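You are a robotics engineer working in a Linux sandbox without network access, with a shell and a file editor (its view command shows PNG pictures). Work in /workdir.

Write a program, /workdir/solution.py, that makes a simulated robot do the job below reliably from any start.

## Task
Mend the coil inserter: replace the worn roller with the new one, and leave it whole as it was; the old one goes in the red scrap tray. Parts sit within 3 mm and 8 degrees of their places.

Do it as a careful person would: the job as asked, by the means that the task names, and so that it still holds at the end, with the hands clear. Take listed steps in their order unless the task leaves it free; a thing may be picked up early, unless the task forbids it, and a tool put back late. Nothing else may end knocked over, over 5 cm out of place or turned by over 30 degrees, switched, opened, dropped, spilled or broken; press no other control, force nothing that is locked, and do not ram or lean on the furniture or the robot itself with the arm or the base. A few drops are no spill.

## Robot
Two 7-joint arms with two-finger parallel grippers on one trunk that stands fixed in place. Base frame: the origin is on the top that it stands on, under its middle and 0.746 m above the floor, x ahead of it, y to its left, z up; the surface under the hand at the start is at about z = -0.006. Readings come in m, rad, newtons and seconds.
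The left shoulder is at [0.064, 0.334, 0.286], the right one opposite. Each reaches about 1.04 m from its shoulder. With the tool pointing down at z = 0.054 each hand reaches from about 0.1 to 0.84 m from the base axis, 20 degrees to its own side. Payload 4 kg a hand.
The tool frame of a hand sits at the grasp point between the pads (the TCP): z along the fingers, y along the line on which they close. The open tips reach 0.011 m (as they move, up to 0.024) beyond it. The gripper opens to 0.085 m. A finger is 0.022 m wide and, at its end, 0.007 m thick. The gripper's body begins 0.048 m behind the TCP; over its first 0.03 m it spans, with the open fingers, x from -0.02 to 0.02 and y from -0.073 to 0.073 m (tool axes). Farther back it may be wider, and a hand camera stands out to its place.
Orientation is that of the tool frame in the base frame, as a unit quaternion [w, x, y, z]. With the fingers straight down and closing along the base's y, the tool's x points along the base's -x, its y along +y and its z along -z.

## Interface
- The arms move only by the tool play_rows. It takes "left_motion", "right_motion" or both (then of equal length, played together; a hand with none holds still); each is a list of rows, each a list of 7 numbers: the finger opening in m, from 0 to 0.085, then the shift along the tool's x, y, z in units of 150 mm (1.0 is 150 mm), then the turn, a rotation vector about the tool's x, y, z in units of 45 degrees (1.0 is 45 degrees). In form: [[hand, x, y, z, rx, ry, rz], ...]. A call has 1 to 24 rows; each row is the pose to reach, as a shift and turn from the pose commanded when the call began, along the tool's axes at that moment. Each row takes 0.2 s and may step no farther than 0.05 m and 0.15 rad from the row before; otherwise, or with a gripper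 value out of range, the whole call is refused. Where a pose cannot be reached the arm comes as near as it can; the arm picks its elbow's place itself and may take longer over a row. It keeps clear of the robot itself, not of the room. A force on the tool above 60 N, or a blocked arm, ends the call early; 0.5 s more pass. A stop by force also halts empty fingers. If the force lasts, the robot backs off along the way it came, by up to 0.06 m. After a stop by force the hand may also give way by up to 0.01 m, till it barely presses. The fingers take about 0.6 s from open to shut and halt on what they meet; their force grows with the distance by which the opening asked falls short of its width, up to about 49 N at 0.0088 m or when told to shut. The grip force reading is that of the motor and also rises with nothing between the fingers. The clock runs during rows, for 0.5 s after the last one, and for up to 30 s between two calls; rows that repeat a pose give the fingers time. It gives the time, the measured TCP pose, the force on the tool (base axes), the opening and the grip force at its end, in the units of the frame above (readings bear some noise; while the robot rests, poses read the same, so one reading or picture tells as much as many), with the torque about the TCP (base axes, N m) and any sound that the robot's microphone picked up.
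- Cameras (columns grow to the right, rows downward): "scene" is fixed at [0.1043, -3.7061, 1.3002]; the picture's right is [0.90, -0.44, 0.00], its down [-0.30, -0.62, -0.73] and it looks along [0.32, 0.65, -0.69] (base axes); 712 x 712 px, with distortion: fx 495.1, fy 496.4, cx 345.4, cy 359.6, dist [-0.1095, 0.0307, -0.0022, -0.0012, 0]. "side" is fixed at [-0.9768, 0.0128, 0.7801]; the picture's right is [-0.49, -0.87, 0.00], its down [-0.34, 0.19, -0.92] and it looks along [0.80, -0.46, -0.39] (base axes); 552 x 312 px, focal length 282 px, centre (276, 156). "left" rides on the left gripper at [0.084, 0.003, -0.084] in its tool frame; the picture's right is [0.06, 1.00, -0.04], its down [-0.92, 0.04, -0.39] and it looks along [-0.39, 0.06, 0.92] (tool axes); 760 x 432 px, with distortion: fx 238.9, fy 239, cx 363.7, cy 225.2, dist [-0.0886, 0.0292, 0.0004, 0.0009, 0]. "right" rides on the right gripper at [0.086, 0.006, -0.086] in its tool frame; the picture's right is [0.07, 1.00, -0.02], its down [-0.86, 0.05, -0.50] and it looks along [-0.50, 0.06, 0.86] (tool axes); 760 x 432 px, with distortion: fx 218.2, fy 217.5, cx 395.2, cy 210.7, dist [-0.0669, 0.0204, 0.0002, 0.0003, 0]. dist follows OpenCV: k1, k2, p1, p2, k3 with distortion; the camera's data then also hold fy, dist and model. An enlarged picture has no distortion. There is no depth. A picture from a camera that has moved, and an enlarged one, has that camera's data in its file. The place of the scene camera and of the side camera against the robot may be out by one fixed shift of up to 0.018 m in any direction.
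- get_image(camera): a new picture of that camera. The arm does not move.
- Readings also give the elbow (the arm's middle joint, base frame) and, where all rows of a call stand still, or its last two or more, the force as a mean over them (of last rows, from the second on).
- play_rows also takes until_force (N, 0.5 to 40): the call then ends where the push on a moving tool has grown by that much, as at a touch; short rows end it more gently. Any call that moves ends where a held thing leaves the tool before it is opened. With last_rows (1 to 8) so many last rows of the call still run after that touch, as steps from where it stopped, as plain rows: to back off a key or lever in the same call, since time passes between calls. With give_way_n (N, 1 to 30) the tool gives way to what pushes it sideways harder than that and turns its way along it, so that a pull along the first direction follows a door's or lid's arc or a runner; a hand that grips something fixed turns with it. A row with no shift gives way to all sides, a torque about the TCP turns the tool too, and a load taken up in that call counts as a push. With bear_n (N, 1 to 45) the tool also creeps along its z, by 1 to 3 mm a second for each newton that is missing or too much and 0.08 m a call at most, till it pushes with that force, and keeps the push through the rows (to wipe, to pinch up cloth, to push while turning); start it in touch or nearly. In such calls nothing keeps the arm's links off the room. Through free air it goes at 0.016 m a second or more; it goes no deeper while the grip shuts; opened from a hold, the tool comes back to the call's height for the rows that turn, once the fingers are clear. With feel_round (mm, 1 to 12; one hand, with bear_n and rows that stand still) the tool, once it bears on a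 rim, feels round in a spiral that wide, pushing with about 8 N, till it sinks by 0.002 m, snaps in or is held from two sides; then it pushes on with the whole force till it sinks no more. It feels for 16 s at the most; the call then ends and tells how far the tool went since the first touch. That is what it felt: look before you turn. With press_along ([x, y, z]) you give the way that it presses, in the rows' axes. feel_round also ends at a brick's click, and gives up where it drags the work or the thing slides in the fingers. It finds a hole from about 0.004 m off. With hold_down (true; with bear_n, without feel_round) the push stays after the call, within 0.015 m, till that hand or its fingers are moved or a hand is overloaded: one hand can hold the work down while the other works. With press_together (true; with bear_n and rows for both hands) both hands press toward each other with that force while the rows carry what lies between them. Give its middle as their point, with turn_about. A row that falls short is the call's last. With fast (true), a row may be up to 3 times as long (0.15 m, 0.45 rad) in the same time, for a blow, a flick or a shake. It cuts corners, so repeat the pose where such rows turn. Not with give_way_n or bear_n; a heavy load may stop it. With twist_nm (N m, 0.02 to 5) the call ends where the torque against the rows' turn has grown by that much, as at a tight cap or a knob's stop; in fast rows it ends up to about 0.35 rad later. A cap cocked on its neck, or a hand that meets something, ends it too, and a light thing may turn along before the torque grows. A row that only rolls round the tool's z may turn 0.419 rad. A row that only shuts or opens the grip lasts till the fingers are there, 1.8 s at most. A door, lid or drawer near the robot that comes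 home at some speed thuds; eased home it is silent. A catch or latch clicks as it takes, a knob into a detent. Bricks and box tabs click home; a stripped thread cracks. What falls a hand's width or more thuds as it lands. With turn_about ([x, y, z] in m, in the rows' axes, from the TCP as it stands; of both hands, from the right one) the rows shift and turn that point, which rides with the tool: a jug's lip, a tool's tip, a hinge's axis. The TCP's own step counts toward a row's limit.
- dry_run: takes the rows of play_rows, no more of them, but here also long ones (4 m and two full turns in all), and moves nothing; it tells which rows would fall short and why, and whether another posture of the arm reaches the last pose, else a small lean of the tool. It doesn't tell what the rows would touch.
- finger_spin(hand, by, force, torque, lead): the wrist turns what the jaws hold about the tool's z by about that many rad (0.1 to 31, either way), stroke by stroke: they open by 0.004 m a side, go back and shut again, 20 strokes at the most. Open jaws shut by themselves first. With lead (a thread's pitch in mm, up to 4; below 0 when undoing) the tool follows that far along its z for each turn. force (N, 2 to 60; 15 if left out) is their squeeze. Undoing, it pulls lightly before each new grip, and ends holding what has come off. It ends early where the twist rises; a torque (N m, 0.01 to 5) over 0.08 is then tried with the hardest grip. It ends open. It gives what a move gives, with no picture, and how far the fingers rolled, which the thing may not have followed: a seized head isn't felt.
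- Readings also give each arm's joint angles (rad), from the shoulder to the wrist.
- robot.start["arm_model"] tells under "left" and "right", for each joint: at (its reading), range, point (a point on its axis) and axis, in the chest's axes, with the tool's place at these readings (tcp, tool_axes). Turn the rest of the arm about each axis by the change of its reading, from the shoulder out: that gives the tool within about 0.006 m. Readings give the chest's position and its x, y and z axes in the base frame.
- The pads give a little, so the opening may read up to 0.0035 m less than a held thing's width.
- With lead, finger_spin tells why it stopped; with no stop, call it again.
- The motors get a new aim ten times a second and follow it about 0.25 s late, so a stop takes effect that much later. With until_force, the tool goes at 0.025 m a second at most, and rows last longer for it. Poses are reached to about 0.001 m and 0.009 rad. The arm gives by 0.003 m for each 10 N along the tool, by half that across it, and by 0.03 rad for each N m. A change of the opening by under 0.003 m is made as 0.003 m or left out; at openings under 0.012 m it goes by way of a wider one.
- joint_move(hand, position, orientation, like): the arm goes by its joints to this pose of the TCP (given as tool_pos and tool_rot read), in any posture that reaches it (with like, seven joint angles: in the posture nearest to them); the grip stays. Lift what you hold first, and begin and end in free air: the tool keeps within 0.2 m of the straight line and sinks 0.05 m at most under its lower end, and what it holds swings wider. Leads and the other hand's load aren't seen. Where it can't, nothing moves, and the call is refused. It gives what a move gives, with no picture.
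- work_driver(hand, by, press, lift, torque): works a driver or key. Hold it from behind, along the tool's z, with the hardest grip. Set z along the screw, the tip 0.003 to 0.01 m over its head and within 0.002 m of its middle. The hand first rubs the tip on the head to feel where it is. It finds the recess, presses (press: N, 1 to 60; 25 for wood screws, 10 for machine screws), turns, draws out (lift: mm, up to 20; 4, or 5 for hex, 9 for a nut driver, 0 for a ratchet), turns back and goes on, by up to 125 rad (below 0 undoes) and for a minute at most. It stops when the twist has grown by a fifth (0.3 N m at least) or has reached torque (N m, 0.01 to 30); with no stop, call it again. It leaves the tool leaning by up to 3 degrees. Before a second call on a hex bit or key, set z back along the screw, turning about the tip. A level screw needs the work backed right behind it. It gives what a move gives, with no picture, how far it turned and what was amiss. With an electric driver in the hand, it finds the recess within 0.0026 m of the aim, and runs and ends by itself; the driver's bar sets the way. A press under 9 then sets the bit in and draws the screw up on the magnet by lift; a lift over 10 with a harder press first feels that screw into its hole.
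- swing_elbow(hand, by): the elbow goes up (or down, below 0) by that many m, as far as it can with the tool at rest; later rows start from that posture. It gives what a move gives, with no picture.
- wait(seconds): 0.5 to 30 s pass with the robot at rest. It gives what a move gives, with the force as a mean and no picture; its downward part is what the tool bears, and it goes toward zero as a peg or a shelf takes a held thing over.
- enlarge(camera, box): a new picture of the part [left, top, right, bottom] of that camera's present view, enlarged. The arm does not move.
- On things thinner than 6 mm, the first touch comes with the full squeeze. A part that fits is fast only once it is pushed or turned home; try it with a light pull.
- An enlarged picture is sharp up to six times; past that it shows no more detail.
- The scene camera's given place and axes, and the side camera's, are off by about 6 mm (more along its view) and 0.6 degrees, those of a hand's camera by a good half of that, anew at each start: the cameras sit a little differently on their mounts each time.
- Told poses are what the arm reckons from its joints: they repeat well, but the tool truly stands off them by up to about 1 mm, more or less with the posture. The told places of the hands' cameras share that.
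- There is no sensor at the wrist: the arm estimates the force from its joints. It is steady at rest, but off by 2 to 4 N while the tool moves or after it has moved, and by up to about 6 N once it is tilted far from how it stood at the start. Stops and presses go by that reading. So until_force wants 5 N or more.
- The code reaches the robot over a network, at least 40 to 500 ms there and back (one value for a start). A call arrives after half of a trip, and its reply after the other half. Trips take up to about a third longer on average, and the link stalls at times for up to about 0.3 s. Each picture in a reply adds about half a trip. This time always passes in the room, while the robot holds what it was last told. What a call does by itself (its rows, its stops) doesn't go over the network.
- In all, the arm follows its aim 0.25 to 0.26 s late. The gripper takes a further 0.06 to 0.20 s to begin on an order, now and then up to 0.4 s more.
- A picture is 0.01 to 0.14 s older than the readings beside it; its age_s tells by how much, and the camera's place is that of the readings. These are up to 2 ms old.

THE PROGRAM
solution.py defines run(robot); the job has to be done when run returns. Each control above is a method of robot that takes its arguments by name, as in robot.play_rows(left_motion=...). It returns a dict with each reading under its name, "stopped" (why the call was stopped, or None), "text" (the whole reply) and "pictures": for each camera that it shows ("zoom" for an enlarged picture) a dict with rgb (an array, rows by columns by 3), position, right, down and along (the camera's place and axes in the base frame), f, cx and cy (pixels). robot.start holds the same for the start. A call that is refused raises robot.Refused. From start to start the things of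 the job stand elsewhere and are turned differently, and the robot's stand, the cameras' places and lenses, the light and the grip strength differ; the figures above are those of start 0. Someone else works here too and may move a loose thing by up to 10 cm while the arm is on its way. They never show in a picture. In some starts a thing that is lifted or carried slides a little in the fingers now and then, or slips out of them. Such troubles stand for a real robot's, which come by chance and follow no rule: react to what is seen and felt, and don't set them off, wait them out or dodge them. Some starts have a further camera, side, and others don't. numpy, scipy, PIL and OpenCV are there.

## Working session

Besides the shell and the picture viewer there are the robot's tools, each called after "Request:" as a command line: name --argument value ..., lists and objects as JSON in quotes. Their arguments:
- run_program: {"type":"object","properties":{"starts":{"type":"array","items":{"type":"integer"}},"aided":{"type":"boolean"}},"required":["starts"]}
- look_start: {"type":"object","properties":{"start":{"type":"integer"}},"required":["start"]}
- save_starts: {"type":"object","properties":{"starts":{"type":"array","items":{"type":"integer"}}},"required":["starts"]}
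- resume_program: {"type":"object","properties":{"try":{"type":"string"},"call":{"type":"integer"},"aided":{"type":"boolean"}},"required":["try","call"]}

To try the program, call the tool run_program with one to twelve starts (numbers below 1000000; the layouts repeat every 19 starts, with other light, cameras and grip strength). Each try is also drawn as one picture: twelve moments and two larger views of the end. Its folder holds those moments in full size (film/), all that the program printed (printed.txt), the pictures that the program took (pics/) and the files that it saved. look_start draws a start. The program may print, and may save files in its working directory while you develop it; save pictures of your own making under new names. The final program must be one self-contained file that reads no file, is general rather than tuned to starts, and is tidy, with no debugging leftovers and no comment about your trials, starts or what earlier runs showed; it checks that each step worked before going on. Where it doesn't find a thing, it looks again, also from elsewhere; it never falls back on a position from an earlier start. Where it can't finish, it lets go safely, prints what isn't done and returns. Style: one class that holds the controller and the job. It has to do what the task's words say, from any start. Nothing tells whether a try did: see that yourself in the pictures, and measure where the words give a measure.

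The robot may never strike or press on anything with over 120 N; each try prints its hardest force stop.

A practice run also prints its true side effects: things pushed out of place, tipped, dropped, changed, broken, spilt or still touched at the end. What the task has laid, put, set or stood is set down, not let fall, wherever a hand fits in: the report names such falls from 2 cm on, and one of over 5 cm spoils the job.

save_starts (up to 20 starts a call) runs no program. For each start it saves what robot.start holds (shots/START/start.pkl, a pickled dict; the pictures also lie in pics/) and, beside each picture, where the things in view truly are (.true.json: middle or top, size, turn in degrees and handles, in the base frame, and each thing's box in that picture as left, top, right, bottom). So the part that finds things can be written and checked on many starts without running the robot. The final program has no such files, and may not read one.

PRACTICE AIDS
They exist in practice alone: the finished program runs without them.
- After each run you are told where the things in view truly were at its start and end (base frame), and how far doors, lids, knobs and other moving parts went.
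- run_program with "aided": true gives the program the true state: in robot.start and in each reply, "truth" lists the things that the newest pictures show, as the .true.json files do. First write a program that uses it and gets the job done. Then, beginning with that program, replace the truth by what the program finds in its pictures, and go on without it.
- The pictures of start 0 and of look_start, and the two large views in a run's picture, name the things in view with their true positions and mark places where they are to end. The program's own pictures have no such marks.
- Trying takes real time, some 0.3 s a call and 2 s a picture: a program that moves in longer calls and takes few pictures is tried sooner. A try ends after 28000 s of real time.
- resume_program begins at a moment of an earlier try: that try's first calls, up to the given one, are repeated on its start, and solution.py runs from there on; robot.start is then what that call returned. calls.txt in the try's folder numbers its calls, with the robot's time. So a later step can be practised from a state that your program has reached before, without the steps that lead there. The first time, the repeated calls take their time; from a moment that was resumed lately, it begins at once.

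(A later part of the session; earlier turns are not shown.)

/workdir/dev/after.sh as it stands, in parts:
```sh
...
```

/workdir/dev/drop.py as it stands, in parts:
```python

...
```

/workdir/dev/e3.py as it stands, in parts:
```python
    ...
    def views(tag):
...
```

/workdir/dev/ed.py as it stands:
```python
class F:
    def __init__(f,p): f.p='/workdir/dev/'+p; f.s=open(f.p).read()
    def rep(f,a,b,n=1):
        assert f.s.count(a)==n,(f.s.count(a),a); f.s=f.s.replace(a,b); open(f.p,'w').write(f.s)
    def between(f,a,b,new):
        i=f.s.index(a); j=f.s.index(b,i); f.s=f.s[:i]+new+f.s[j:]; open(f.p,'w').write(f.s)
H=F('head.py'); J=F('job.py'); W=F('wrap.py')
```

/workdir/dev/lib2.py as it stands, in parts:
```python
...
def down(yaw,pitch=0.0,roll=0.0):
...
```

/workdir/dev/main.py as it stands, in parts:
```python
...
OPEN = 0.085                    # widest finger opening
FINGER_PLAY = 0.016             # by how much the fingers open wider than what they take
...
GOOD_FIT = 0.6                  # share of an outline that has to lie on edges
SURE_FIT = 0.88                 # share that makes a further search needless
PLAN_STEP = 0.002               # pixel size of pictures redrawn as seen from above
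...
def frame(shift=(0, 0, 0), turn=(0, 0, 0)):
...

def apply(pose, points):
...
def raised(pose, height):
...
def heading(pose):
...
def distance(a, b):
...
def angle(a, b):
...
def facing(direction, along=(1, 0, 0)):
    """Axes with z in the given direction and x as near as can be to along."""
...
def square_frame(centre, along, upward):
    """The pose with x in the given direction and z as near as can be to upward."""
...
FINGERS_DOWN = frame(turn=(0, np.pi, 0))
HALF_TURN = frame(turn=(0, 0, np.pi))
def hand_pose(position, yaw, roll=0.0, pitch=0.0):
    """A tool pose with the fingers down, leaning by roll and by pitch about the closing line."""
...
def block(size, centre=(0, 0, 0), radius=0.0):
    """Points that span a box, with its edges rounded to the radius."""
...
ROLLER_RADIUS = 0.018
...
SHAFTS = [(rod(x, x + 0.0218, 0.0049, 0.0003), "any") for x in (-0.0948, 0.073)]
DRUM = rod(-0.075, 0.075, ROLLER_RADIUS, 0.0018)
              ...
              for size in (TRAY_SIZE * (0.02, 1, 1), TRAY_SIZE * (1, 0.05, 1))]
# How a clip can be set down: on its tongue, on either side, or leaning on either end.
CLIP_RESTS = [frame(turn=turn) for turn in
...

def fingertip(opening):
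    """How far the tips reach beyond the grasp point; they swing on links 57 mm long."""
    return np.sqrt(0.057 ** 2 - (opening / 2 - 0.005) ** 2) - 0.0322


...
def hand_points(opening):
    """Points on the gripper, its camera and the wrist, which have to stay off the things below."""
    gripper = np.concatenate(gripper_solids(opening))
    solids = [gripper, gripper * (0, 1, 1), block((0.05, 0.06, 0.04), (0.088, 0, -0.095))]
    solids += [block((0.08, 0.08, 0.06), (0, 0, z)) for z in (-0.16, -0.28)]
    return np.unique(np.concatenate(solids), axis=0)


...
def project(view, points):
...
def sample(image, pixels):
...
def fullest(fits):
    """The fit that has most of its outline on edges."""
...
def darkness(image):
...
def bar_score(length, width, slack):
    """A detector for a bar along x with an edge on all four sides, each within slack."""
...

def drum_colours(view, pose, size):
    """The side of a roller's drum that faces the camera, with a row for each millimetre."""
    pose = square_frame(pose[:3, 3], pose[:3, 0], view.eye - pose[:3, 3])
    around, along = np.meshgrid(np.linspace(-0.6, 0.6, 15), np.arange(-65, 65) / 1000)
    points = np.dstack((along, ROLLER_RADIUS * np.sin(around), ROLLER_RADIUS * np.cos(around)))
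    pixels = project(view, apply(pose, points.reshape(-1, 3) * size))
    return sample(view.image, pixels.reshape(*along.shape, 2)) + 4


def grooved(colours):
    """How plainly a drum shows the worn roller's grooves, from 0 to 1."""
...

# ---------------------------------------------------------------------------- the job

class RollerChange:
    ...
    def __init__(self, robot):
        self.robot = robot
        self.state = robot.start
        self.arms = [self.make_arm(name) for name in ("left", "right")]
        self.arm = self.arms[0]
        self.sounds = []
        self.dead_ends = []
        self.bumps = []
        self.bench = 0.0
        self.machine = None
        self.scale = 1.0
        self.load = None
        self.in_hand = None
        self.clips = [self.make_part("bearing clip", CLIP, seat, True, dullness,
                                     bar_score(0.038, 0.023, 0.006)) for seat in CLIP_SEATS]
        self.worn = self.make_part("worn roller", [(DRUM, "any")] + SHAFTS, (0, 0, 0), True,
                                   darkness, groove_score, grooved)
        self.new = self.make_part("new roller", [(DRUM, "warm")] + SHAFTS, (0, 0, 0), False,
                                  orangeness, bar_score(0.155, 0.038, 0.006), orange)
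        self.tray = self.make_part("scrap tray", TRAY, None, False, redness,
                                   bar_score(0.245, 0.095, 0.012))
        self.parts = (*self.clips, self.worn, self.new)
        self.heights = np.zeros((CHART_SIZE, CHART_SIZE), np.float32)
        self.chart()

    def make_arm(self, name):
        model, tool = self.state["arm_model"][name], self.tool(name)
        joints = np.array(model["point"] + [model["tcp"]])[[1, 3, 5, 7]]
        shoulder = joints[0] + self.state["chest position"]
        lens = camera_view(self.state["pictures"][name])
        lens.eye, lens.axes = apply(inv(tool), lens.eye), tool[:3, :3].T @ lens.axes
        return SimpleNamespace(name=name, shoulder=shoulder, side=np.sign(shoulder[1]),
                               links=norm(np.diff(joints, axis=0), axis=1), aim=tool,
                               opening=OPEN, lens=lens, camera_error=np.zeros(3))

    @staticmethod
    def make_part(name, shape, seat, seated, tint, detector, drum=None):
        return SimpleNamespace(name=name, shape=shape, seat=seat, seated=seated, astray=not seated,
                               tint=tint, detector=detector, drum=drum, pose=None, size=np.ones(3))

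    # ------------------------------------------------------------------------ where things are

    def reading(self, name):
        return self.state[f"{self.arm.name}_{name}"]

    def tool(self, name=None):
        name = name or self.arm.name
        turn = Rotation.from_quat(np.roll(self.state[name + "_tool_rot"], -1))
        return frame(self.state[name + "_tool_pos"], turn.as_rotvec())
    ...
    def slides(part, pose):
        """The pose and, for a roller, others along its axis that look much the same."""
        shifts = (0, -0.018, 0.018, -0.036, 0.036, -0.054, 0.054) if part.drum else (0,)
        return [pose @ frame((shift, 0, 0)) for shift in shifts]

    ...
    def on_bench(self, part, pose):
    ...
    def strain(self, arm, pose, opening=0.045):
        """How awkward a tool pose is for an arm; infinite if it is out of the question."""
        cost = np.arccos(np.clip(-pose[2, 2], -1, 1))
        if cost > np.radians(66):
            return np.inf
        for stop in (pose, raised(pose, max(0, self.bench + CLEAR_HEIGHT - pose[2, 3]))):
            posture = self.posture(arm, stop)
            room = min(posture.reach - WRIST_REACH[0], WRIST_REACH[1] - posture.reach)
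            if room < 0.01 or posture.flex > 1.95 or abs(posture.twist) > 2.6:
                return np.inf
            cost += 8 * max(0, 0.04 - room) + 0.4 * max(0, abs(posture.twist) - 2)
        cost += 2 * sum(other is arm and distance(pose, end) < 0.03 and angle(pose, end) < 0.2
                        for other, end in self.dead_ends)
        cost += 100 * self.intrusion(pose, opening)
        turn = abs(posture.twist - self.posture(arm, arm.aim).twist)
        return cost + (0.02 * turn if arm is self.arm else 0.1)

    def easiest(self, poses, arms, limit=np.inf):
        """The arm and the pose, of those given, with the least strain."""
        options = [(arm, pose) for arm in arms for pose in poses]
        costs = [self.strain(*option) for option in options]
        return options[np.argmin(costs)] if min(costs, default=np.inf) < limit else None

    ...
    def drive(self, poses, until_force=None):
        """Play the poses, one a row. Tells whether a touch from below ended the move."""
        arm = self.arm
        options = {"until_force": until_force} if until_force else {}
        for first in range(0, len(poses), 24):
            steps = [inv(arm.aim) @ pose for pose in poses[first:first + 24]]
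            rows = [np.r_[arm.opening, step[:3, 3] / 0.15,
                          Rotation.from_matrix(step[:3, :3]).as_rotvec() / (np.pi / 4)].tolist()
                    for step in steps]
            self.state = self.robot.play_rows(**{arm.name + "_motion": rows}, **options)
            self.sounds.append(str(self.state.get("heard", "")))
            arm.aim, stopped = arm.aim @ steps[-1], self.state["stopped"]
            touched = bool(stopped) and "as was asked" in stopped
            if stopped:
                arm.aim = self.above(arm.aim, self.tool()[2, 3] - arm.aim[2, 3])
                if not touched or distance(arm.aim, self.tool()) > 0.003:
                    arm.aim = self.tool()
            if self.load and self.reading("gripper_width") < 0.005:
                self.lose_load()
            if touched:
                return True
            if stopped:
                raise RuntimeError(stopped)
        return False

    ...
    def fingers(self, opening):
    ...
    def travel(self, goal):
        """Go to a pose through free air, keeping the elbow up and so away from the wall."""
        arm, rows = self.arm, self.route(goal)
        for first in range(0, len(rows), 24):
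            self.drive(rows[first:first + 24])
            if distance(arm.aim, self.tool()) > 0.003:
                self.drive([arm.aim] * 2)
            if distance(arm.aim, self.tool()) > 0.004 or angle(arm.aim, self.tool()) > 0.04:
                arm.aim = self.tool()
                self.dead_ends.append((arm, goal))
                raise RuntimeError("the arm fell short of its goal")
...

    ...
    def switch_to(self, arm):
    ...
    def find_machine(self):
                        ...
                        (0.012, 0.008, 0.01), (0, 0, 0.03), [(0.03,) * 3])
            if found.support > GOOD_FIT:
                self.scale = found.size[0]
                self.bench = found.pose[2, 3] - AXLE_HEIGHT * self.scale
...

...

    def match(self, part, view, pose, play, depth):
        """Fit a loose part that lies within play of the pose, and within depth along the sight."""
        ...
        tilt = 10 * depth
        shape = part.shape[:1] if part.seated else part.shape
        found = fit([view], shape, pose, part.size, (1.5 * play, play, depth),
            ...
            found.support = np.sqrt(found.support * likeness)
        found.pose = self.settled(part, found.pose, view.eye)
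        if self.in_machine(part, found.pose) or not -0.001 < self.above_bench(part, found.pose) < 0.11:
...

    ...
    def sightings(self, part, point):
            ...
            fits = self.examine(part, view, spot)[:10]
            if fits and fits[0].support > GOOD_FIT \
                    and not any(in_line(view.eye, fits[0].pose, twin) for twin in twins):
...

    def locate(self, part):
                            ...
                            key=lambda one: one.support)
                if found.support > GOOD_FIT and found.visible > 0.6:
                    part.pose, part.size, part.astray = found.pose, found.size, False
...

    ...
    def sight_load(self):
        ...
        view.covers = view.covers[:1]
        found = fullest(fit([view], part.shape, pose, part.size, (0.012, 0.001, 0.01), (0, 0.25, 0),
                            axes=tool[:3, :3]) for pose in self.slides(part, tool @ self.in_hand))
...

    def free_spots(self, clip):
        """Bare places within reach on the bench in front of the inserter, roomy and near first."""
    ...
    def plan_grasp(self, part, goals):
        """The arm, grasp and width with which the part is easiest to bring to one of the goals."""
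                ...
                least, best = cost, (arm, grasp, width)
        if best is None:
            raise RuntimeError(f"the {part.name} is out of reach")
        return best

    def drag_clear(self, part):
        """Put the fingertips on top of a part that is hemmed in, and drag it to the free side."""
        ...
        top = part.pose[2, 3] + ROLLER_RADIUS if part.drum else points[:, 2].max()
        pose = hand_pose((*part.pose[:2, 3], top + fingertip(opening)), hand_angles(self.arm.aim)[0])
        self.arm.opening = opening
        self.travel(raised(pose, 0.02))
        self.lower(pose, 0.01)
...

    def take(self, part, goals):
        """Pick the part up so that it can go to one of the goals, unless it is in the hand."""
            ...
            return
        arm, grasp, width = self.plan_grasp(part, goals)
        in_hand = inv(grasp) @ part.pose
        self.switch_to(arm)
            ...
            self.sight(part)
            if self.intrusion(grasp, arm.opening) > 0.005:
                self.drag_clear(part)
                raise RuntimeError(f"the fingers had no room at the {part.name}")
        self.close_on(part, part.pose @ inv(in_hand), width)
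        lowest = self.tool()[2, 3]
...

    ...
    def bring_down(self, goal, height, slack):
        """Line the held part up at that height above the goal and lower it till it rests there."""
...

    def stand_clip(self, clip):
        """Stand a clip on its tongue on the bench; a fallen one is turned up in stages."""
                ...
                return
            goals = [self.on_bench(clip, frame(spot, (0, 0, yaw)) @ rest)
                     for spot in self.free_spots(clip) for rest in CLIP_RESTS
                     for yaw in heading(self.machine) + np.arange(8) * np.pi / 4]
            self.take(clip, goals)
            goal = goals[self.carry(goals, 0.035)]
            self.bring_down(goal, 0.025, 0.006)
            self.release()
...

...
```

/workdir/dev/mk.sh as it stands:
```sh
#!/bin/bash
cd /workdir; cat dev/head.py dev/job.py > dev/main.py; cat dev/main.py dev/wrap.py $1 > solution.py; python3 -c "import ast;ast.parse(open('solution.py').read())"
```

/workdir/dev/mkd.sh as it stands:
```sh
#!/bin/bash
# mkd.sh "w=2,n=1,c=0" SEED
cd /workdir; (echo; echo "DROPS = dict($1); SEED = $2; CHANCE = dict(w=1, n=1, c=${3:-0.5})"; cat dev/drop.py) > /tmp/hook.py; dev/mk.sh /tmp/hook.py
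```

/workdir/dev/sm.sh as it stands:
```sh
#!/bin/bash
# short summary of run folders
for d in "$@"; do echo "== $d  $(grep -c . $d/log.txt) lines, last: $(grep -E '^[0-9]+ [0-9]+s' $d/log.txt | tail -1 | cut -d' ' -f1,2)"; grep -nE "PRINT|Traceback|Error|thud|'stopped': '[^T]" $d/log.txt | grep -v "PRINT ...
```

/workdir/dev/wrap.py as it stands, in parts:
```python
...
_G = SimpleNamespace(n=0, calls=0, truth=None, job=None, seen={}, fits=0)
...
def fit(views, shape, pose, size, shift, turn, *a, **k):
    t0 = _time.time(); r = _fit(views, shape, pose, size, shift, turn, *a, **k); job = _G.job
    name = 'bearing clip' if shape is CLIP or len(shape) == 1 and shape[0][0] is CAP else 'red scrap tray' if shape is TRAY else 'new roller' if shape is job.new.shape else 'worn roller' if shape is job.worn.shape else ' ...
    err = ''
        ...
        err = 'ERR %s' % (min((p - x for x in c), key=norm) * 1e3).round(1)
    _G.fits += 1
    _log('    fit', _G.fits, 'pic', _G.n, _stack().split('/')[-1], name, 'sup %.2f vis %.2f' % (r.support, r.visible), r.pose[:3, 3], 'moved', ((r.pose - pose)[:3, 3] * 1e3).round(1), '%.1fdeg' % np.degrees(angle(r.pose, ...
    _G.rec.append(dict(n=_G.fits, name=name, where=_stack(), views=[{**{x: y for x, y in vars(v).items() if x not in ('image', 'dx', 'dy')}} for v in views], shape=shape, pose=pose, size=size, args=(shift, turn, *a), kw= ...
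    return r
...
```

View /workdir/pics/v1.png

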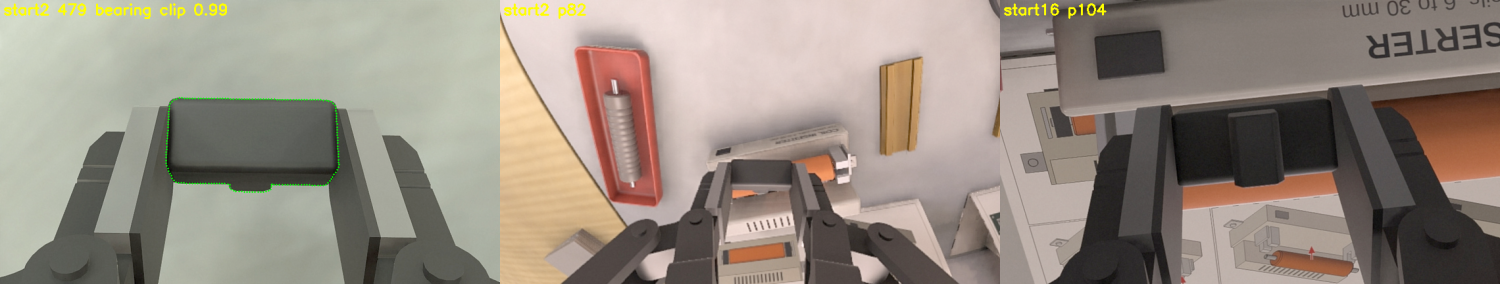

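```bash
cd /workdir; B=3 dev/after.sh 013_start17 "Trying again: stopped" 4; cd dev; cat > /tmp/e.py <<'E'
from ed import *
H.rep('''    solids = [gripper, gripper * (0, 1, 1), block((0.05, 0.06, 0.04), (0.088, 0, -0.095))]
    solids += [block((0.08, 0.08, 0.06), (0, 0, z)) for z in (-0.16, -0.28)]
    return np.unique(np.concatenate(solids), axis=0)
''','''    body = np.concatenate([block((0.04, 0.06, 0.03), (0.082, 0, -0.095))]
                          + [block((0.12, 0.08, 0), (-0.01, 0, -z / 100)) for z in range(12, 34, 3)])
    return np.unique(np.r_[gripper, gripper * (0, 1, 1), body, body * (1, 0, 1)], axis=0)
''')
H.between("# How a clip can be set down","def fingertip",'''# How a clip can lie: on its tongue, on either side, leaning on either end, or upside down.
CLIP_RESTS = np.radians(((0, 0, 0), (0, 90, 0), (0, -90, 0), (41, 0, 0), (-41, 0, 0), (0, 180, 0)))


''')
H.rep('''SURE_FIT = 0.88 ''','''FOUND_FIT = 0.72                # share that tells a thing from others that look like it
SURE_FIT = 0.88 ''')
H.between("def drum_colours","# ---------------------------------------------------------------------------- the job",'''def grooved(view, pose, size):
    """How plainly a drum at that pose shows the worn roller's grooves, from 0 to 1."""
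    pose = square_frame(pose[:3, 3], pose[:3, 0], view.eye - pose[:3, 3])
    around, along = np.meshgrid(np.linspace(-0.6, 0.6, 15), np.arange(-65, 65) / 1000)
    points = np.dstack((along, ROLLER_RADIUS * np.sin(around), ROLLER_RADIUS * np.cos(around)))
    pixels = project(view, apply(pose, points.reshape(-1, 3) * size))
    profile = darkness(sample(view.image, pixels.reshape(*along.shape, 2)) + 4).mean(axis=1)
    ripples = np.fft.rfft((profile - uniform_filter1d(profile, 10))[10:-10].reshape(-1, 10))[:, 1]
    return abs(np.mean(ripples / (np.abs(ripples) + 0.005)))


''')
H.rep('''VENTS = ''','''WORN_ROLLER = [(DRUM, "any")] + SHAFTS
NEW_ROLLER = [(DRUM, "warm")] + SHAFTS
VENTS = ''')
J.between('        self.worn = self.make_part','        self.tray = self.make_part','''        self.worn = self.make_part("worn roller", WORN_ROLLER, (0, 0, 0), True, darkness,
                                   groove_score)
        self.new = self.make_part("new roller", NEW_ROLLER, (0, 0, 0), False, orangeness,
                                  bar_score(0.155, 0.038, 0.006))
''')
J.between('    def make_part','    # ------------------------------------------------------------------------ where','''    def make_part(name, shape, seat, seated, tint, detector):
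        return SimpleNamespace(name=name, shape=shape, roller=shape[0][0] is DRUM, seat=seat,
                               seated=seated, astray=not seated, tint=tint, detector=detector,
                               pose=None, size=np.ones(3))

''')
J.between('''        shape = part.shape[:1] if part.seated''','''        found.pose = self.settled''','''        found = self.fit_part(part, view, pose, (1.5 * play, play, depth),
                              (0, tilt, 0.1) if part.roller else (tilt, tilt, 0.2),
                              facing(pose[:3, 3] - view.eye, pose[:3, 0]))
''')
J.rep('''    def match(self''','''    def fit_part(self, part, view, pose, shift, turn, axes):
        """Fit as much of a part as its seat leaves in sight; the worn roller's grooves count too."""
        shape = part.shape[:1] if part.seated else part.shape
        found = fit([view], shape, pose, part.size, shift, turn, axes=axes)
        if part is self.worn:
            found.support = np.sqrt(found.support * grooved(view, found.pose, part.size))
        return found

    def match(self''')
J.between('''        found = fullest(fit([view], part.shape, pose, part.size, (0.012''','''        if found.support > GOOD_FIT:
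            self.in_hand''','''        shift, axes = (0.012, 0.001, 0.01), tool[:3, :3]
        found = fullest(self.fit_part(part, view, pose, shift, (0, 0.03, 0), axes)
                        for pose in self.slides(part, tool @ self.in_hand))
        turned = self.fit_part(part, view, found.pose, shift, (0, 0.25, 0), axes)
        if turned.support > found.support + 0.06:
            found = turned
''')
J.s=J.s.replace('part.drum','part.roller')
J.rep('''        cost += 100 * self.intrusion(pose, opening)
''','''        other = self.arms[arm is self.arms[0]]
        hand = apply(pose, [(0, 0, -0.1), (0, 0, -0.2), (0, 0, -arm.links[2])])
        intrusion = self.intrusion(pose, opening)
        if intrusion > 0.004 or norm((hand - other.shoulder)[:, :2], axis=1).min() < 0.14:
            return np.inf
        cost += 100 * intrusion
''')
J.rep('''        cost += 2 * sum(other is arm and distance(pose, end) < 0.03 and angle(pose, end) < 0.2
                        for other, end in self.dead_ends)
''','''        cost += 2 * sum(distance(pose, end) < 0.03 and angle(pose, end) < 0.2
                        for end in arm.dead_ends)
''')
J.rep("self.dead_ends.append((arm, goal))","arm.dead_ends.append(goal)")
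J.rep("        self.dead_ends = []\n","")
J.rep("opening=OPEN, lens=lens, camera_error=np.zeros(3))","opening=OPEN, lens=lens, camera_error=np.zeros(3), dead_ends=[])")
J.rep("if distance(arm.aim, self.tool()) > 0.004 or angle","if distance(arm.aim, self.tool()) > 0.006 or angle")
J.rep('''        if best is None:
            raise RuntimeError(f"the {part.name} is out of reach")
        return best
''','''        return best
''')
J.between("        pose = hand_pose((*part.pose[:2, 3], top + fingertip(opening))","        self.travel(raised(pose, 0.02))",'''        poses = [hand_pose((*part.pose[:2, 3], top), heading(part.pose) + yaw, 0, pitch)
                 @ frame((0, 0, -fingertip(opening))) for pitch in (0, -0.2, 0.2)
                 for yaw in np.radians(range(0, 360, 180 if part.roller else 30))]
        choice = self.easiest(poses, self.arms, opening=opening)
        if choice is None:
            raise LookupError(f"the {part.name} is out of reach")
        arm, pose = choice
        self.switch_to(arm)
        arm.opening = opening
''')
J.rep('''    def easiest(self, poses, arms, limit=np.inf):''','''    def easiest(self, poses, arms, limit=np.inf, opening=0.045):''')
J.rep("costs = [self.strain(*option) for option in options]","costs = [self.strain(*option, opening) for option in options]")
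J.rep('''        arm, grasp, width = self.plan_grasp(part, goals)
''','''        plan = self.plan_grasp(part, goals)
        if plan is None:
            self.bumps.clear()
            if not part.seated:
                self.drag_clear(part)
            raise RuntimeError(f"the fingers had no room at the {part.name}")
        arm, grasp, width = plan
''')
J.rep('''            if self.intrusion(grasp, arm.opening) > 0.005:
                self.drag_clear(part)
                raise RuntimeError(f"the fingers had no room at the {part.name}")
''','')
J.rep('''            self.load = None
            self.fingers(width + FINGER_PLAY)''','''            self.load, part.astray = None, not part.seated
            self.fingers(width + FINGER_PLAY)''')
J.rep("if fits and fits[0].support > GOOD_FIT","if fits and fits[0].support > FOUND_FIT")
J.rep("if found.support > GOOD_FIT and found.visible > 0.6:","if found.support > FOUND_FIT and found.visible > 0.6:")
J.rep('''    def stand_clip(self, clip):''','''    def clip_places(self, clip):
        """Poses on the bare bench from which a clip is easy to take up, or to turn further up."""
        places = []
        for spot, yaw, rest in itertools.product(
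                self.free_spots(clip), np.arange(8) * np.pi / 4, CLIP_RESTS):
            place = frame(spot, (0, 0, heading(self.machine) + yaw))
            grasp = raised(place, 0.02) @ frame(turn=np.minimum(rest / 2, np.pi / 4)) @ FINGERS_DOWN
            grasp = grasp @ frame((0, 0, -0.02))
            if self.easiest([grasp, grasp @ HALF_TURN], self.arms, 1.2):
                places.append(self.on_bench(clip, place @ frame(turn=rest)))
        return places

    def stand_clip(self, clip):''')
J.between("            goals = [self.on_bench(clip, frame(spot","            self.take(clip, goals)","            goals = self.clip_places(clip)\n")
J.rep("self.bring_down(goal, 0.025, 0.006)","self.bring_down(goal, 0.025, 0.008)")
J.rep('''            if self.load and self.reading("gripper_width") < 0.005:
''','''            if self.load and (self.reading("gripper_width") < 0.005 or "left the tool" in stopped):
''')
J.rep('''            arm.aim, stopped = arm.aim @ steps[-1], self.state["stopped"]
            touched = bool(stopped) and "as was asked" in stopped
''','''            arm.aim, stopped = arm.aim @ steps[-1], self.state["stopped"] or ""
            touched = "as was asked" in stopped
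''')
W.rep("'new roller' if shape is job.new.shape else 'worn roller' if shape is job.worn.shape","'new roller' if shape[0] is NEW_ROLLER[0] else 'worn roller' if shape[0] is WORN_ROLLER[0]")
W.rep("    _G.fits += 1\n","    _G.fits += 1\n    if name == 'worn roller': err += ' g%.2f' % grooved(views[0], r.pose, size)\n")
E
PYTHONPATH=. python3 /tmp/e.py; ./mkd.sh "c=3" 1 0.6
```

```text
136 233s carry r [0.3335, -0.0264, 0.1292] [-100 8 0] F [7 -2 16] w 0.0252 g37 
PRINT Trying again: the new has slipped out of the fingers
137 234s back_off/rise r [0.3254, -0.0271, 0.1465] [-100 6 0] F [1 0 1] w 0.0 g30 {'stopped': 'stopped in row 4 (right hand): the held thing left the 
PRINT Trying again: stopped in row 4 (right hand): the held thing left the tool; the commanded pose is now the measured one
```

Request:
run_program --starts '[19,20,21,22,23,24]' --aided true

```text
start 19: the program ran to its end; ended at 128 s after 82 calls; force stops 0; side effects: none; picture: runs/014_start19/film.png
truly, at the start (base frame, m): new roller middle [0.176, -0.231, 0.011], turned 147.0 degrees; bearing clip middle [0.248, -0.077, 0.074], turned -57.0 degrees; bearing clip middle [0.335, -0.21, 0.074], turned -57.0 degrees; worn roller middle [0.291, -0.143, 0.055], turned -57.0 degrees; scrap tray top [0.365, -0.34, -0.002], turned -49.0 degrees; roller leaflet middle [0.437, 0.075, 0.119], turned -61.0 degrees; red scrap tray middle [0.365, -0.34, 0.007], turned -49.0 degrees; banded greyboard pack middle [0.752, -0.453, 0.021], turned -67.0 degrees; window handle middle [0.566, 0.186, 0.73], turned to 0.0 degrees (shut 0.0, open 90.0); banded greyboard pack middle [0.751, -0.45, 0.003], turned -64.0 degrees
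truly, at the end (base frame, m): new roller middle [0.176, -0.231, 0.011], turned 147.0 degrees; bearing clip middle [0.147, -0.109, 0.006], turned -39.0 degrees; bearing clip middle [0.335, -0.21, 0.074], turned -57.0 degrees; worn roller middle [0.291, -0.143, 0.055], turned -57.0 degrees; scrap tray top [0.365, -0.34, -0.002], turned -49.0 degrees; disc binding leaflet middle [0.214, 0.452, 0.119], turned -57.0 degrees; roller leaflet middle [0.437, 0.075, 0.119], turned -61.0 degrees; green binding disc middle [0.106, 0.184, 0.012], turned 33.0 degrees; red binding disc middle [0.075, 0.163, 0.012], turned 33.0 degrees; blue binding disc middle [0.044, 0.143, 0.012], turned 33.0 degrees
truly, parts that move: window handle turns from 0 (shut) to 90 (open) degrees: 0 at the start, 0 to 0 on the way, 0 at the end
Stopped: it went wrong too often. Not do pull the first clip; pull the second cli

start 20: the program ran to its end; ended at 323 s after 199 calls; force stops 0; side effects: none; picture: runs/014_start20/film.png
truly, at the start (base frame, m): new roller middle [0.319, 0.153, 0.013], turned 16.0 degrees; bearing clip middle [0.343, -0.039, 0.081], turned -95.0 degrees; bearing clip middle [0.329, -0.208, 0.081], turned -95.0 degrees; worn roller middle [0.336, -0.124, 0.061], turned -95.0 degrees; scrap tray top [0.267, -0.337, -0.001], turned -117.0 degrees; red scrap tray middle [0.267, -0.337, 0.008], turned -117.0 degrees; roller leaflet middle [0.583, -0.225, 0.118], turned -94.0 degrees; banded greyboard pack middle [0.528, -0.635, 0.021], turned -115.0 degrees; banded greyboard pack middle [0.529, -0.632, 0.003], turned -111.0 degrees; green binding disc middle [0.395, 0.248, 0.015], turned -5.0 degrees; red binding disc middle [0.355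, 0.251, 0.015], turned -5.0 degrees; blue binding disc middle [0.316, 0.255, 0.015], turned -5.0 degrees; disc binding leaflet middle [0.641, 0.394, 0.118], turned -95.0 degrees
truly, at the end (base frame, m): new roller middle [0.319, 0.153, 0.013], turned 16.0 degrees; bearing clip middle [0.261, -0.158, 0.003], turned -93.0 degrees; bearing clip middle [0.329, -0.208, 0.081], turned -95.0 degrees; worn roller middle [0.336, -0.124, 0.061], turned -95.0 degrees; scrap tray top [0.267, -0.337, -0.001], turned -117.0 degrees; punched pocket notebook middle [0.361, 0.581, 0.047], turned -5.0 degrees; red scrap tray middle [0.267, -0.337, 0.008], turned -117.0 degrees
Stopped: it went wrong too often. Not do pull the first clip; pull the second cli

start 21: the program ran to its end; ended at 525 s after 361 calls; force stops 0; side effects: none; picture: runs/014_start21/film.png
truly, at the start (base frame, m): new roller middle [0.105, -0.115, 0.009], turned 73.0 degrees; bearing clip middle [0.327, -0.08, 0.073], turned -45.0 degrees; bearing clip middle [0.439, -0.193, 0.073], turned -45.0 degrees; worn roller middle [0.383, -0.136, 0.054], turned -45.0 degrees; scrap tray top [0.46, -0.345, -0.004], turned -64.0 degrees; roller leaflet middle [0.538, 0.048, 0.123], turned -47.0 degrees; red scrap tray middle [0.46, -0.345, 0.007], turned -64.0 degrees
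truly, at the end (base frame, m): new roller middle [0.384, -0.137, 0.054], turned 135.0 degrees; bearing clip middle [0.327, -0.08, 0.073], turned -45.0 degrees; bearing clip middle [0.439, -0.193, 0.073], turned 135.0 degrees; worn roller middle [0.457, -0.342, 0.013], turned 27.0 degrees; scrap tray top [0.46, -0.345, -0.004], turned -64.0 degrees; disc binding leaflet middle [0.189, 0.432, 0.123], turned -45.0 degrees; green binding disc middle [0.137, 0.148, 0.011], turned 45.0 degrees; red binding disc middle [0.11, 0.122, 0.011], turned 45.0 degrees; blue binding disc middle [0.083, 0.095, 0.011], turned 45.0 degrees; roller leaflet middle [0.538, 0.048, 0.123], turned -47.0 degrees
The new roller is in, both clips are hom

start 22: the program ran to its end; ended at 489 s after 307 calls; force stops 0; side effects: none; picture: runs/014_start22/film.png
truly, at the start (base frame, m): new roller middle [0.169, -0.001, 0.015], turned -174.0 degrees; bearing clip middle [0.321, -0.022, 0.08], turned -89.0 degrees; bearing clip middle [0.324, -0.184, 0.08], turned -89.0 degrees; worn roller middle [0.322, -0.103, 0.061], turned -89.0 degrees; scrap tray top [0.283, -0.341, 0.002], turned -88.0 degrees; roller leaflet middle [0.585, -0.145, 0.138], turned -88.0 degrees; banded greyboard pack middle [0.523, -0.571, 0.025], turned -97.0 degrees; banded greyboard pack middle [0.523, -0.567, 0.007], turned -94.0 degrees; red scrap tray middle [0.283, -0.341, 0.013], turned -88.0 degrees; green binding disc middle [0.341, 0.273, 0.016], turned 1.0 degrees
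truly, at the end (base frame, m): new roller middle [0.323, -0.103, 0.061], turned -89.0 degrees; bearing clip middle [0.265, -0.111, 0.005], turned -64.0 degrees; bearing clip middle [0.233, -0.165, 0.011], turned -89.0 degrees; worn roller middle [0.282, -0.344, 0.019], turned -178.0 degrees; scrap tray top [0.283, -0.341, 0.002], turned -88.0 degrees; punched pocket notebook middle [0.281, 0.602, 0.047], turned 1.0 degrees; red scrap tray middle [0.283, -0.341, 0.013], turned -88.0 degrees
Stopped: it went wrong too often. Not do refit the first clip; refit the second c

start 23: the program ran to its end; ended at 464 s after 303 calls; force stops 0; side effects: bearing clip1 was dropped, not set down; picture: runs/014_start23/film.png
truly, at the start (base frame, m): new roller middle [0.241, 0.007, 0.014], turned -99.0 degrees; bearing clip middle [0.328, 0.035, 0.081], turned -80.0 degrees; bearing clip middle [0.358, -0.129, 0.081], turned -80.0 degrees; worn roller middle [0.343, -0.047, 0.061], turned -80.0 degrees; scrap tray top [0.338, -0.303, 0.001], turned -77.0 degrees; roller leaflet middle [0.602, 0.009, 0.137], turned -79.0 degrees; red scrap tray middle [0.338, -0.303, 0.011], turned -77.0 degrees
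truly, at the end (base frame, m): new roller middle [0.23, 0.008, 0.014], turned -99.0 degrees; bearing clip middle [0.279, -0.035, 0.004], turned -137.0 degrees; bearing clip middle [0.303, -0.172, 0.004], turned -140.0 degrees; worn roller middle [0.343, -0.047, 0.061], turned -80.0 degrees; scrap tray top [0.338, -0.303, 0.001], turned -77.0 degrees; punched pocket notebook middle [0.187, 0.641, 0.048], turned 10.0 degrees; yellow binding disc middle [0.188, 0.306, 0.016], turned 10.0 degrees; blue binding disc middle [0.227, 0.313, 0.016], turned 10.0 degrees; red binding disc middle [0.265, 0.32, 0.016], turned 10.0 degrees; green binding disc middle [0.304, 0.327, 0.016], turned 10.0 degrees
Stopped: it went wrong too often. Not do pull the second clip; lay the worn rolle

start 24: the program ran to its end; ended at 809 s after 577 calls; force stops 0; side effects: none; picture: runs/014_start24/film.png
truly, at the start (base frame, m): new roller middle [0.427, 0.1, 0.016], turned 128.0 degrees; bearing clip middle [0.353, -0.042, 0.08], turned -97.0 degrees; bearing clip middle [0.334, -0.198, 0.08], turned -97.0 degrees; worn roller middle [0.343, -0.12, 0.061], turned -97.0 degrees; scrap tray top [0.274, -0.301, 0.003], turned -91.0 degrees; roller leaflet middle [0.588, -0.179, 0.129], turned -98.0 degrees; green binding disc middle [0.421, 0.249, 0.021], turned -7.0 degrees; red binding disc middle [0.378, 0.254, 0.021], turned -7.0 degrees; red scrap tray middle [0.274, -0.301, 0.013], turned -91.0 degrees; blue binding disc middle [0.336, 0.259, 0.021], turned -7.0 degrees; disc binding leaflet middle [0.668, 0.384, 0.129], turned -97.0 degrees; yellow binding disc middle [0.293, 0.264, 0.021], turned -7.0 degrees; banded greyboard pack middle [0.487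, -0.589, 0.027], turned -110.0 degrees; banded greyboard pack middle [0.488, -0.586, 0.009], turned -106.0 degrees
truly, at the end (base frame, m): new roller middle [0.427, 0.1, 0.016], turned 128.0 degrees; bearing clip middle [0.193, -0.012, 0.007], turned -97.0 degrees; bearing clip middle [0.334, -0.198, 0.08], turned -97.0 degrees; worn roller middle [0.343, -0.12, 0.061], turned -97.0 degrees; scrap tray top [0.274, -0.301, 0.003], turned -91.0 degrees; punched pocket notebook middle [0.397, 0.583, 0.056], turned -7.0 degrees
Stopped: it went wrong too often. Not do pull the first clip; pull the second cli
```

```bash
cd /workdir; ls runs | tail -12; dev/sm.sh runs/014*; wc -l dev/*.py
```

```text
013_start14
013_start16
013_start17
013_start18
013_start2
013_start5
014_start19
014_start20
014_start21
014_start22
014_start23
014_start24
== runs/014_start19  154 lines, last: 82 128s
71:PRINT FORCED DROP bearing clip 5 6
73:PRINT Trying again: the bearing clip has slipped out of the fingers
115:PRINT Trying again: the arm fell short of its goal
119:PRINT Trying again: the arm fell short of its goal
123:PRINT Trying again: the arm fell short of its goal
127:PRINT Trying again: the arm fell short of its goal
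131:PRINT Trying again: the arm fell short of its goal
135:PRINT Trying again: the arm fell short of its goal
140:PRINT Trying again: the arm fell short of its goal
145:PRINT Trying again: the arm fell short of its goal
150:PRINT Trying again: the arm fell short of its goal
151:PRINT Stopped: it went wrong too often. Not done: pull the first clip; pull the second clip; lay the worn roller in the scrap tray; have the first clip ready; have the second clip ready; fit the new roller; refit the first clip; refit the second clip
== runs/014_start20  1761 lines, last: 199 322s
70:PRINT FORCED DROP bearing clip 4 6
72:PRINT Trying again: the bearing clip has slipped out of the fingers
163:PRINT Trying again: the fingers had no room at the bearing clip
302:PRINT Trying again: the fingers had no room at the bearing clip
695:PRINT Trying again: the fingers had no room at the bearing clip
822:PRINT Trying again: the arm fell short of its goal
1213:PRINT Trying again: the fingers had no room at the bearing clip
1605:PRINT Trying again: the fingers had no room at the bearing clip
1609:PRINT Trying again: the arm fell short of its goal
1751:PRINT Trying again: something is in the way of the bearing clip
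1757:PRINT Trying again: the fingers had no room at the bearing clip
1758:PRINT Stopped: it went wrong too often. Not done: pull the first clip; pull the second clip; lay the worn roller in the scrap tray; have the first clip ready; have the second clip ready; fit the new roller; refit the first clip; refit the second clip
== runs/014_start21  1472 lines, last: 361 525s
219:PRINT FORCED DROP bearing clip 2 7
221:PRINT Trying again: the bearing clip has slipped out of the fingers
468:PRINT Trying again: the clip doesn't snap in
471:PRINT FORCED DROP bearing clip 0 2
473:PRINT Trying again: the bearing clip has slipped out of the fingers
1028:PRINT Trying again: the fingers missed the bearing clip
1143:PRINT Trying again: the fingers had no room at the bearing clip
1212:PRINT Trying again: the fingers had no room at the bearing clip
1287:PRINT FORCED DROP bearing clip 0 10
1289:PRINT Trying again: the bearing clip has slipped out of the fingers
== runs/014_start22  2166 lines, last: 307 489s
68:PRINT FORCED DROP bearing clip 3 6
70:PRINT Trying again: the bearing clip has slipped out of the fingers
209:PRINT Trying again: the fingers had no room at the bearing clip
347:PRINT Trying again: the fingers had no room at the bearing clip
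591:PRINT Trying again: the fingers had no room at the bearing clip
1044:PRINT Trying again: the fingers had no room at the bearing clip
1185:PRINT Trying again: the fingers missed the bearing clip
1323:PRINT Trying again: the fingers had no room at the bearing clip
1462:PRINT Trying again: the fingers had no room at the bearing clip
1600:PRINT Trying again: the fingers had no room at the bearing clip
1742:PRINT Trying again: the bearing clip is not where it was
1884:PRINT Trying again: the fingers missed the bearing clip
2022:PRINT Trying again: the fingers had no room at the bearing clip
2160:PRINT Trying again: the fingers had no room at the bearing clip
2161:PRINT Stopped: it went wrong too often. Not done: refit the first clip; refit the second clip
== runs/014_start23  2543 lines, last: 303 464s
67:PRINT FORCED DROP bearing clip 1 9
69:PRINT Trying again: the bearing clip has slipped out of the fingers
574:PRINT Trying again: the fingers had no room at the bearing clip
1214:PRINT FORCED DROP bearing clip 3 7
1216:PRINT Trying again: the bearing clip has slipped out of the fingers
1259:PRINT Trying again: the fingers had no room at the bearing clip
1397:PRINT Trying again: the fingers had no room at the bearing clip
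1445:PRINT Trying again: the fingers missed the bearing clip
1715:PRINT Trying again: the fingers had no room at the bearing clip
1853:PRINT Trying again: the fingers had no room at the bearing clip
1992:PRINT Trying again: the fingers had no room at the bearing clip
2136:PRINT Trying again: the fingers missed the bearing clip
2393:PRINT Trying again: the fingers had no room at the bearing clip
2537:PRINT Trying again: the fingers missed the bearing clip
2538:PRINT Stopped: it went wrong too often. Not done: pull the second clip; lay the worn roller in the scrap tray; have the first clip ready; have the second clip ready; fit the new roller; refit the first clip; refit the second clip
== runs/014_start24  877 lines, last: 577 809s
70:PRINT FORCED DROP bearing clip 2 6
72:PRINT Trying again: the bearing clip has slipped out of the fingers
147:PRINT FORCED DROP bearing clip 2 5
149:PRINT Trying again: the bearing clip has slipped out of the fingers
224:PRINT FORCED DROP bearing clip 1 5
226:PRINT Trying again: the bearing clip has slipped out of the fingers
373:PRINT Trying again: the clip doesn't stay upright
456:PRINT Trying again: the clip doesn't stay upright
540:PRINT Trying again: the clip doesn't stay upright
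623:PRINT Trying again: the clip doesn't stay upright
706:PRINT Trying again: the clip doesn't stay upright
789:PRINT Trying again: the clip doesn't stay upright
872:PRINT Trying again: the clip doesn't stay upright
873:PRINT Stopped: it went wrong too often. Not done: pull the first clip; pull the second clip; lay the worn roller in the scrap tray; have the first clip ready; have the second clip ready; fit the new roller; refit the first clip; refit the second clip
    47 dev/ba.py
    34 dev/ba2.py
    23 dev/drop.py
    33 dev/e1.py
    57 dev/e2.py
    52 dev/e3.py
    18 dev/e4.py
     7 dev/ed.py
    21 dev/g1.py
    47 dev/g2.py
    35 dev/g3.py
    15 dev/g4.py
    19 dev/g5.py
    75 dev/geo.py
   555 dev/head.py
   921 dev/job.py
    49 dev/lib.py
    89 dev/lib2.py
    13 dev/list.py
    17 dev/list2.py
  1476 dev/main.py
  1077 dev/main_v1.py
  1091 dev/main_v2.py
  1289 dev/main_v3.py
     9 dev/mont.py
    14 dev/o1.py
     9 dev/off.py
    23 dev/ov.py
    18 dev/show.py
    19 dev/t1.py
    37 dev/t10.py
    28 dev/t11.py
    14 dev/t12.py
    16 dev/t2.py
    30 dev/t3.py
    18 dev/t4.py
    36 dev/t5.py
    21 dev/t6.py
    11 dev/t7.py
    21 dev/t8.py
    21 dev/t9.py
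    14 dev/truth.py
    79 dev/wrap.py
  7498 total
```

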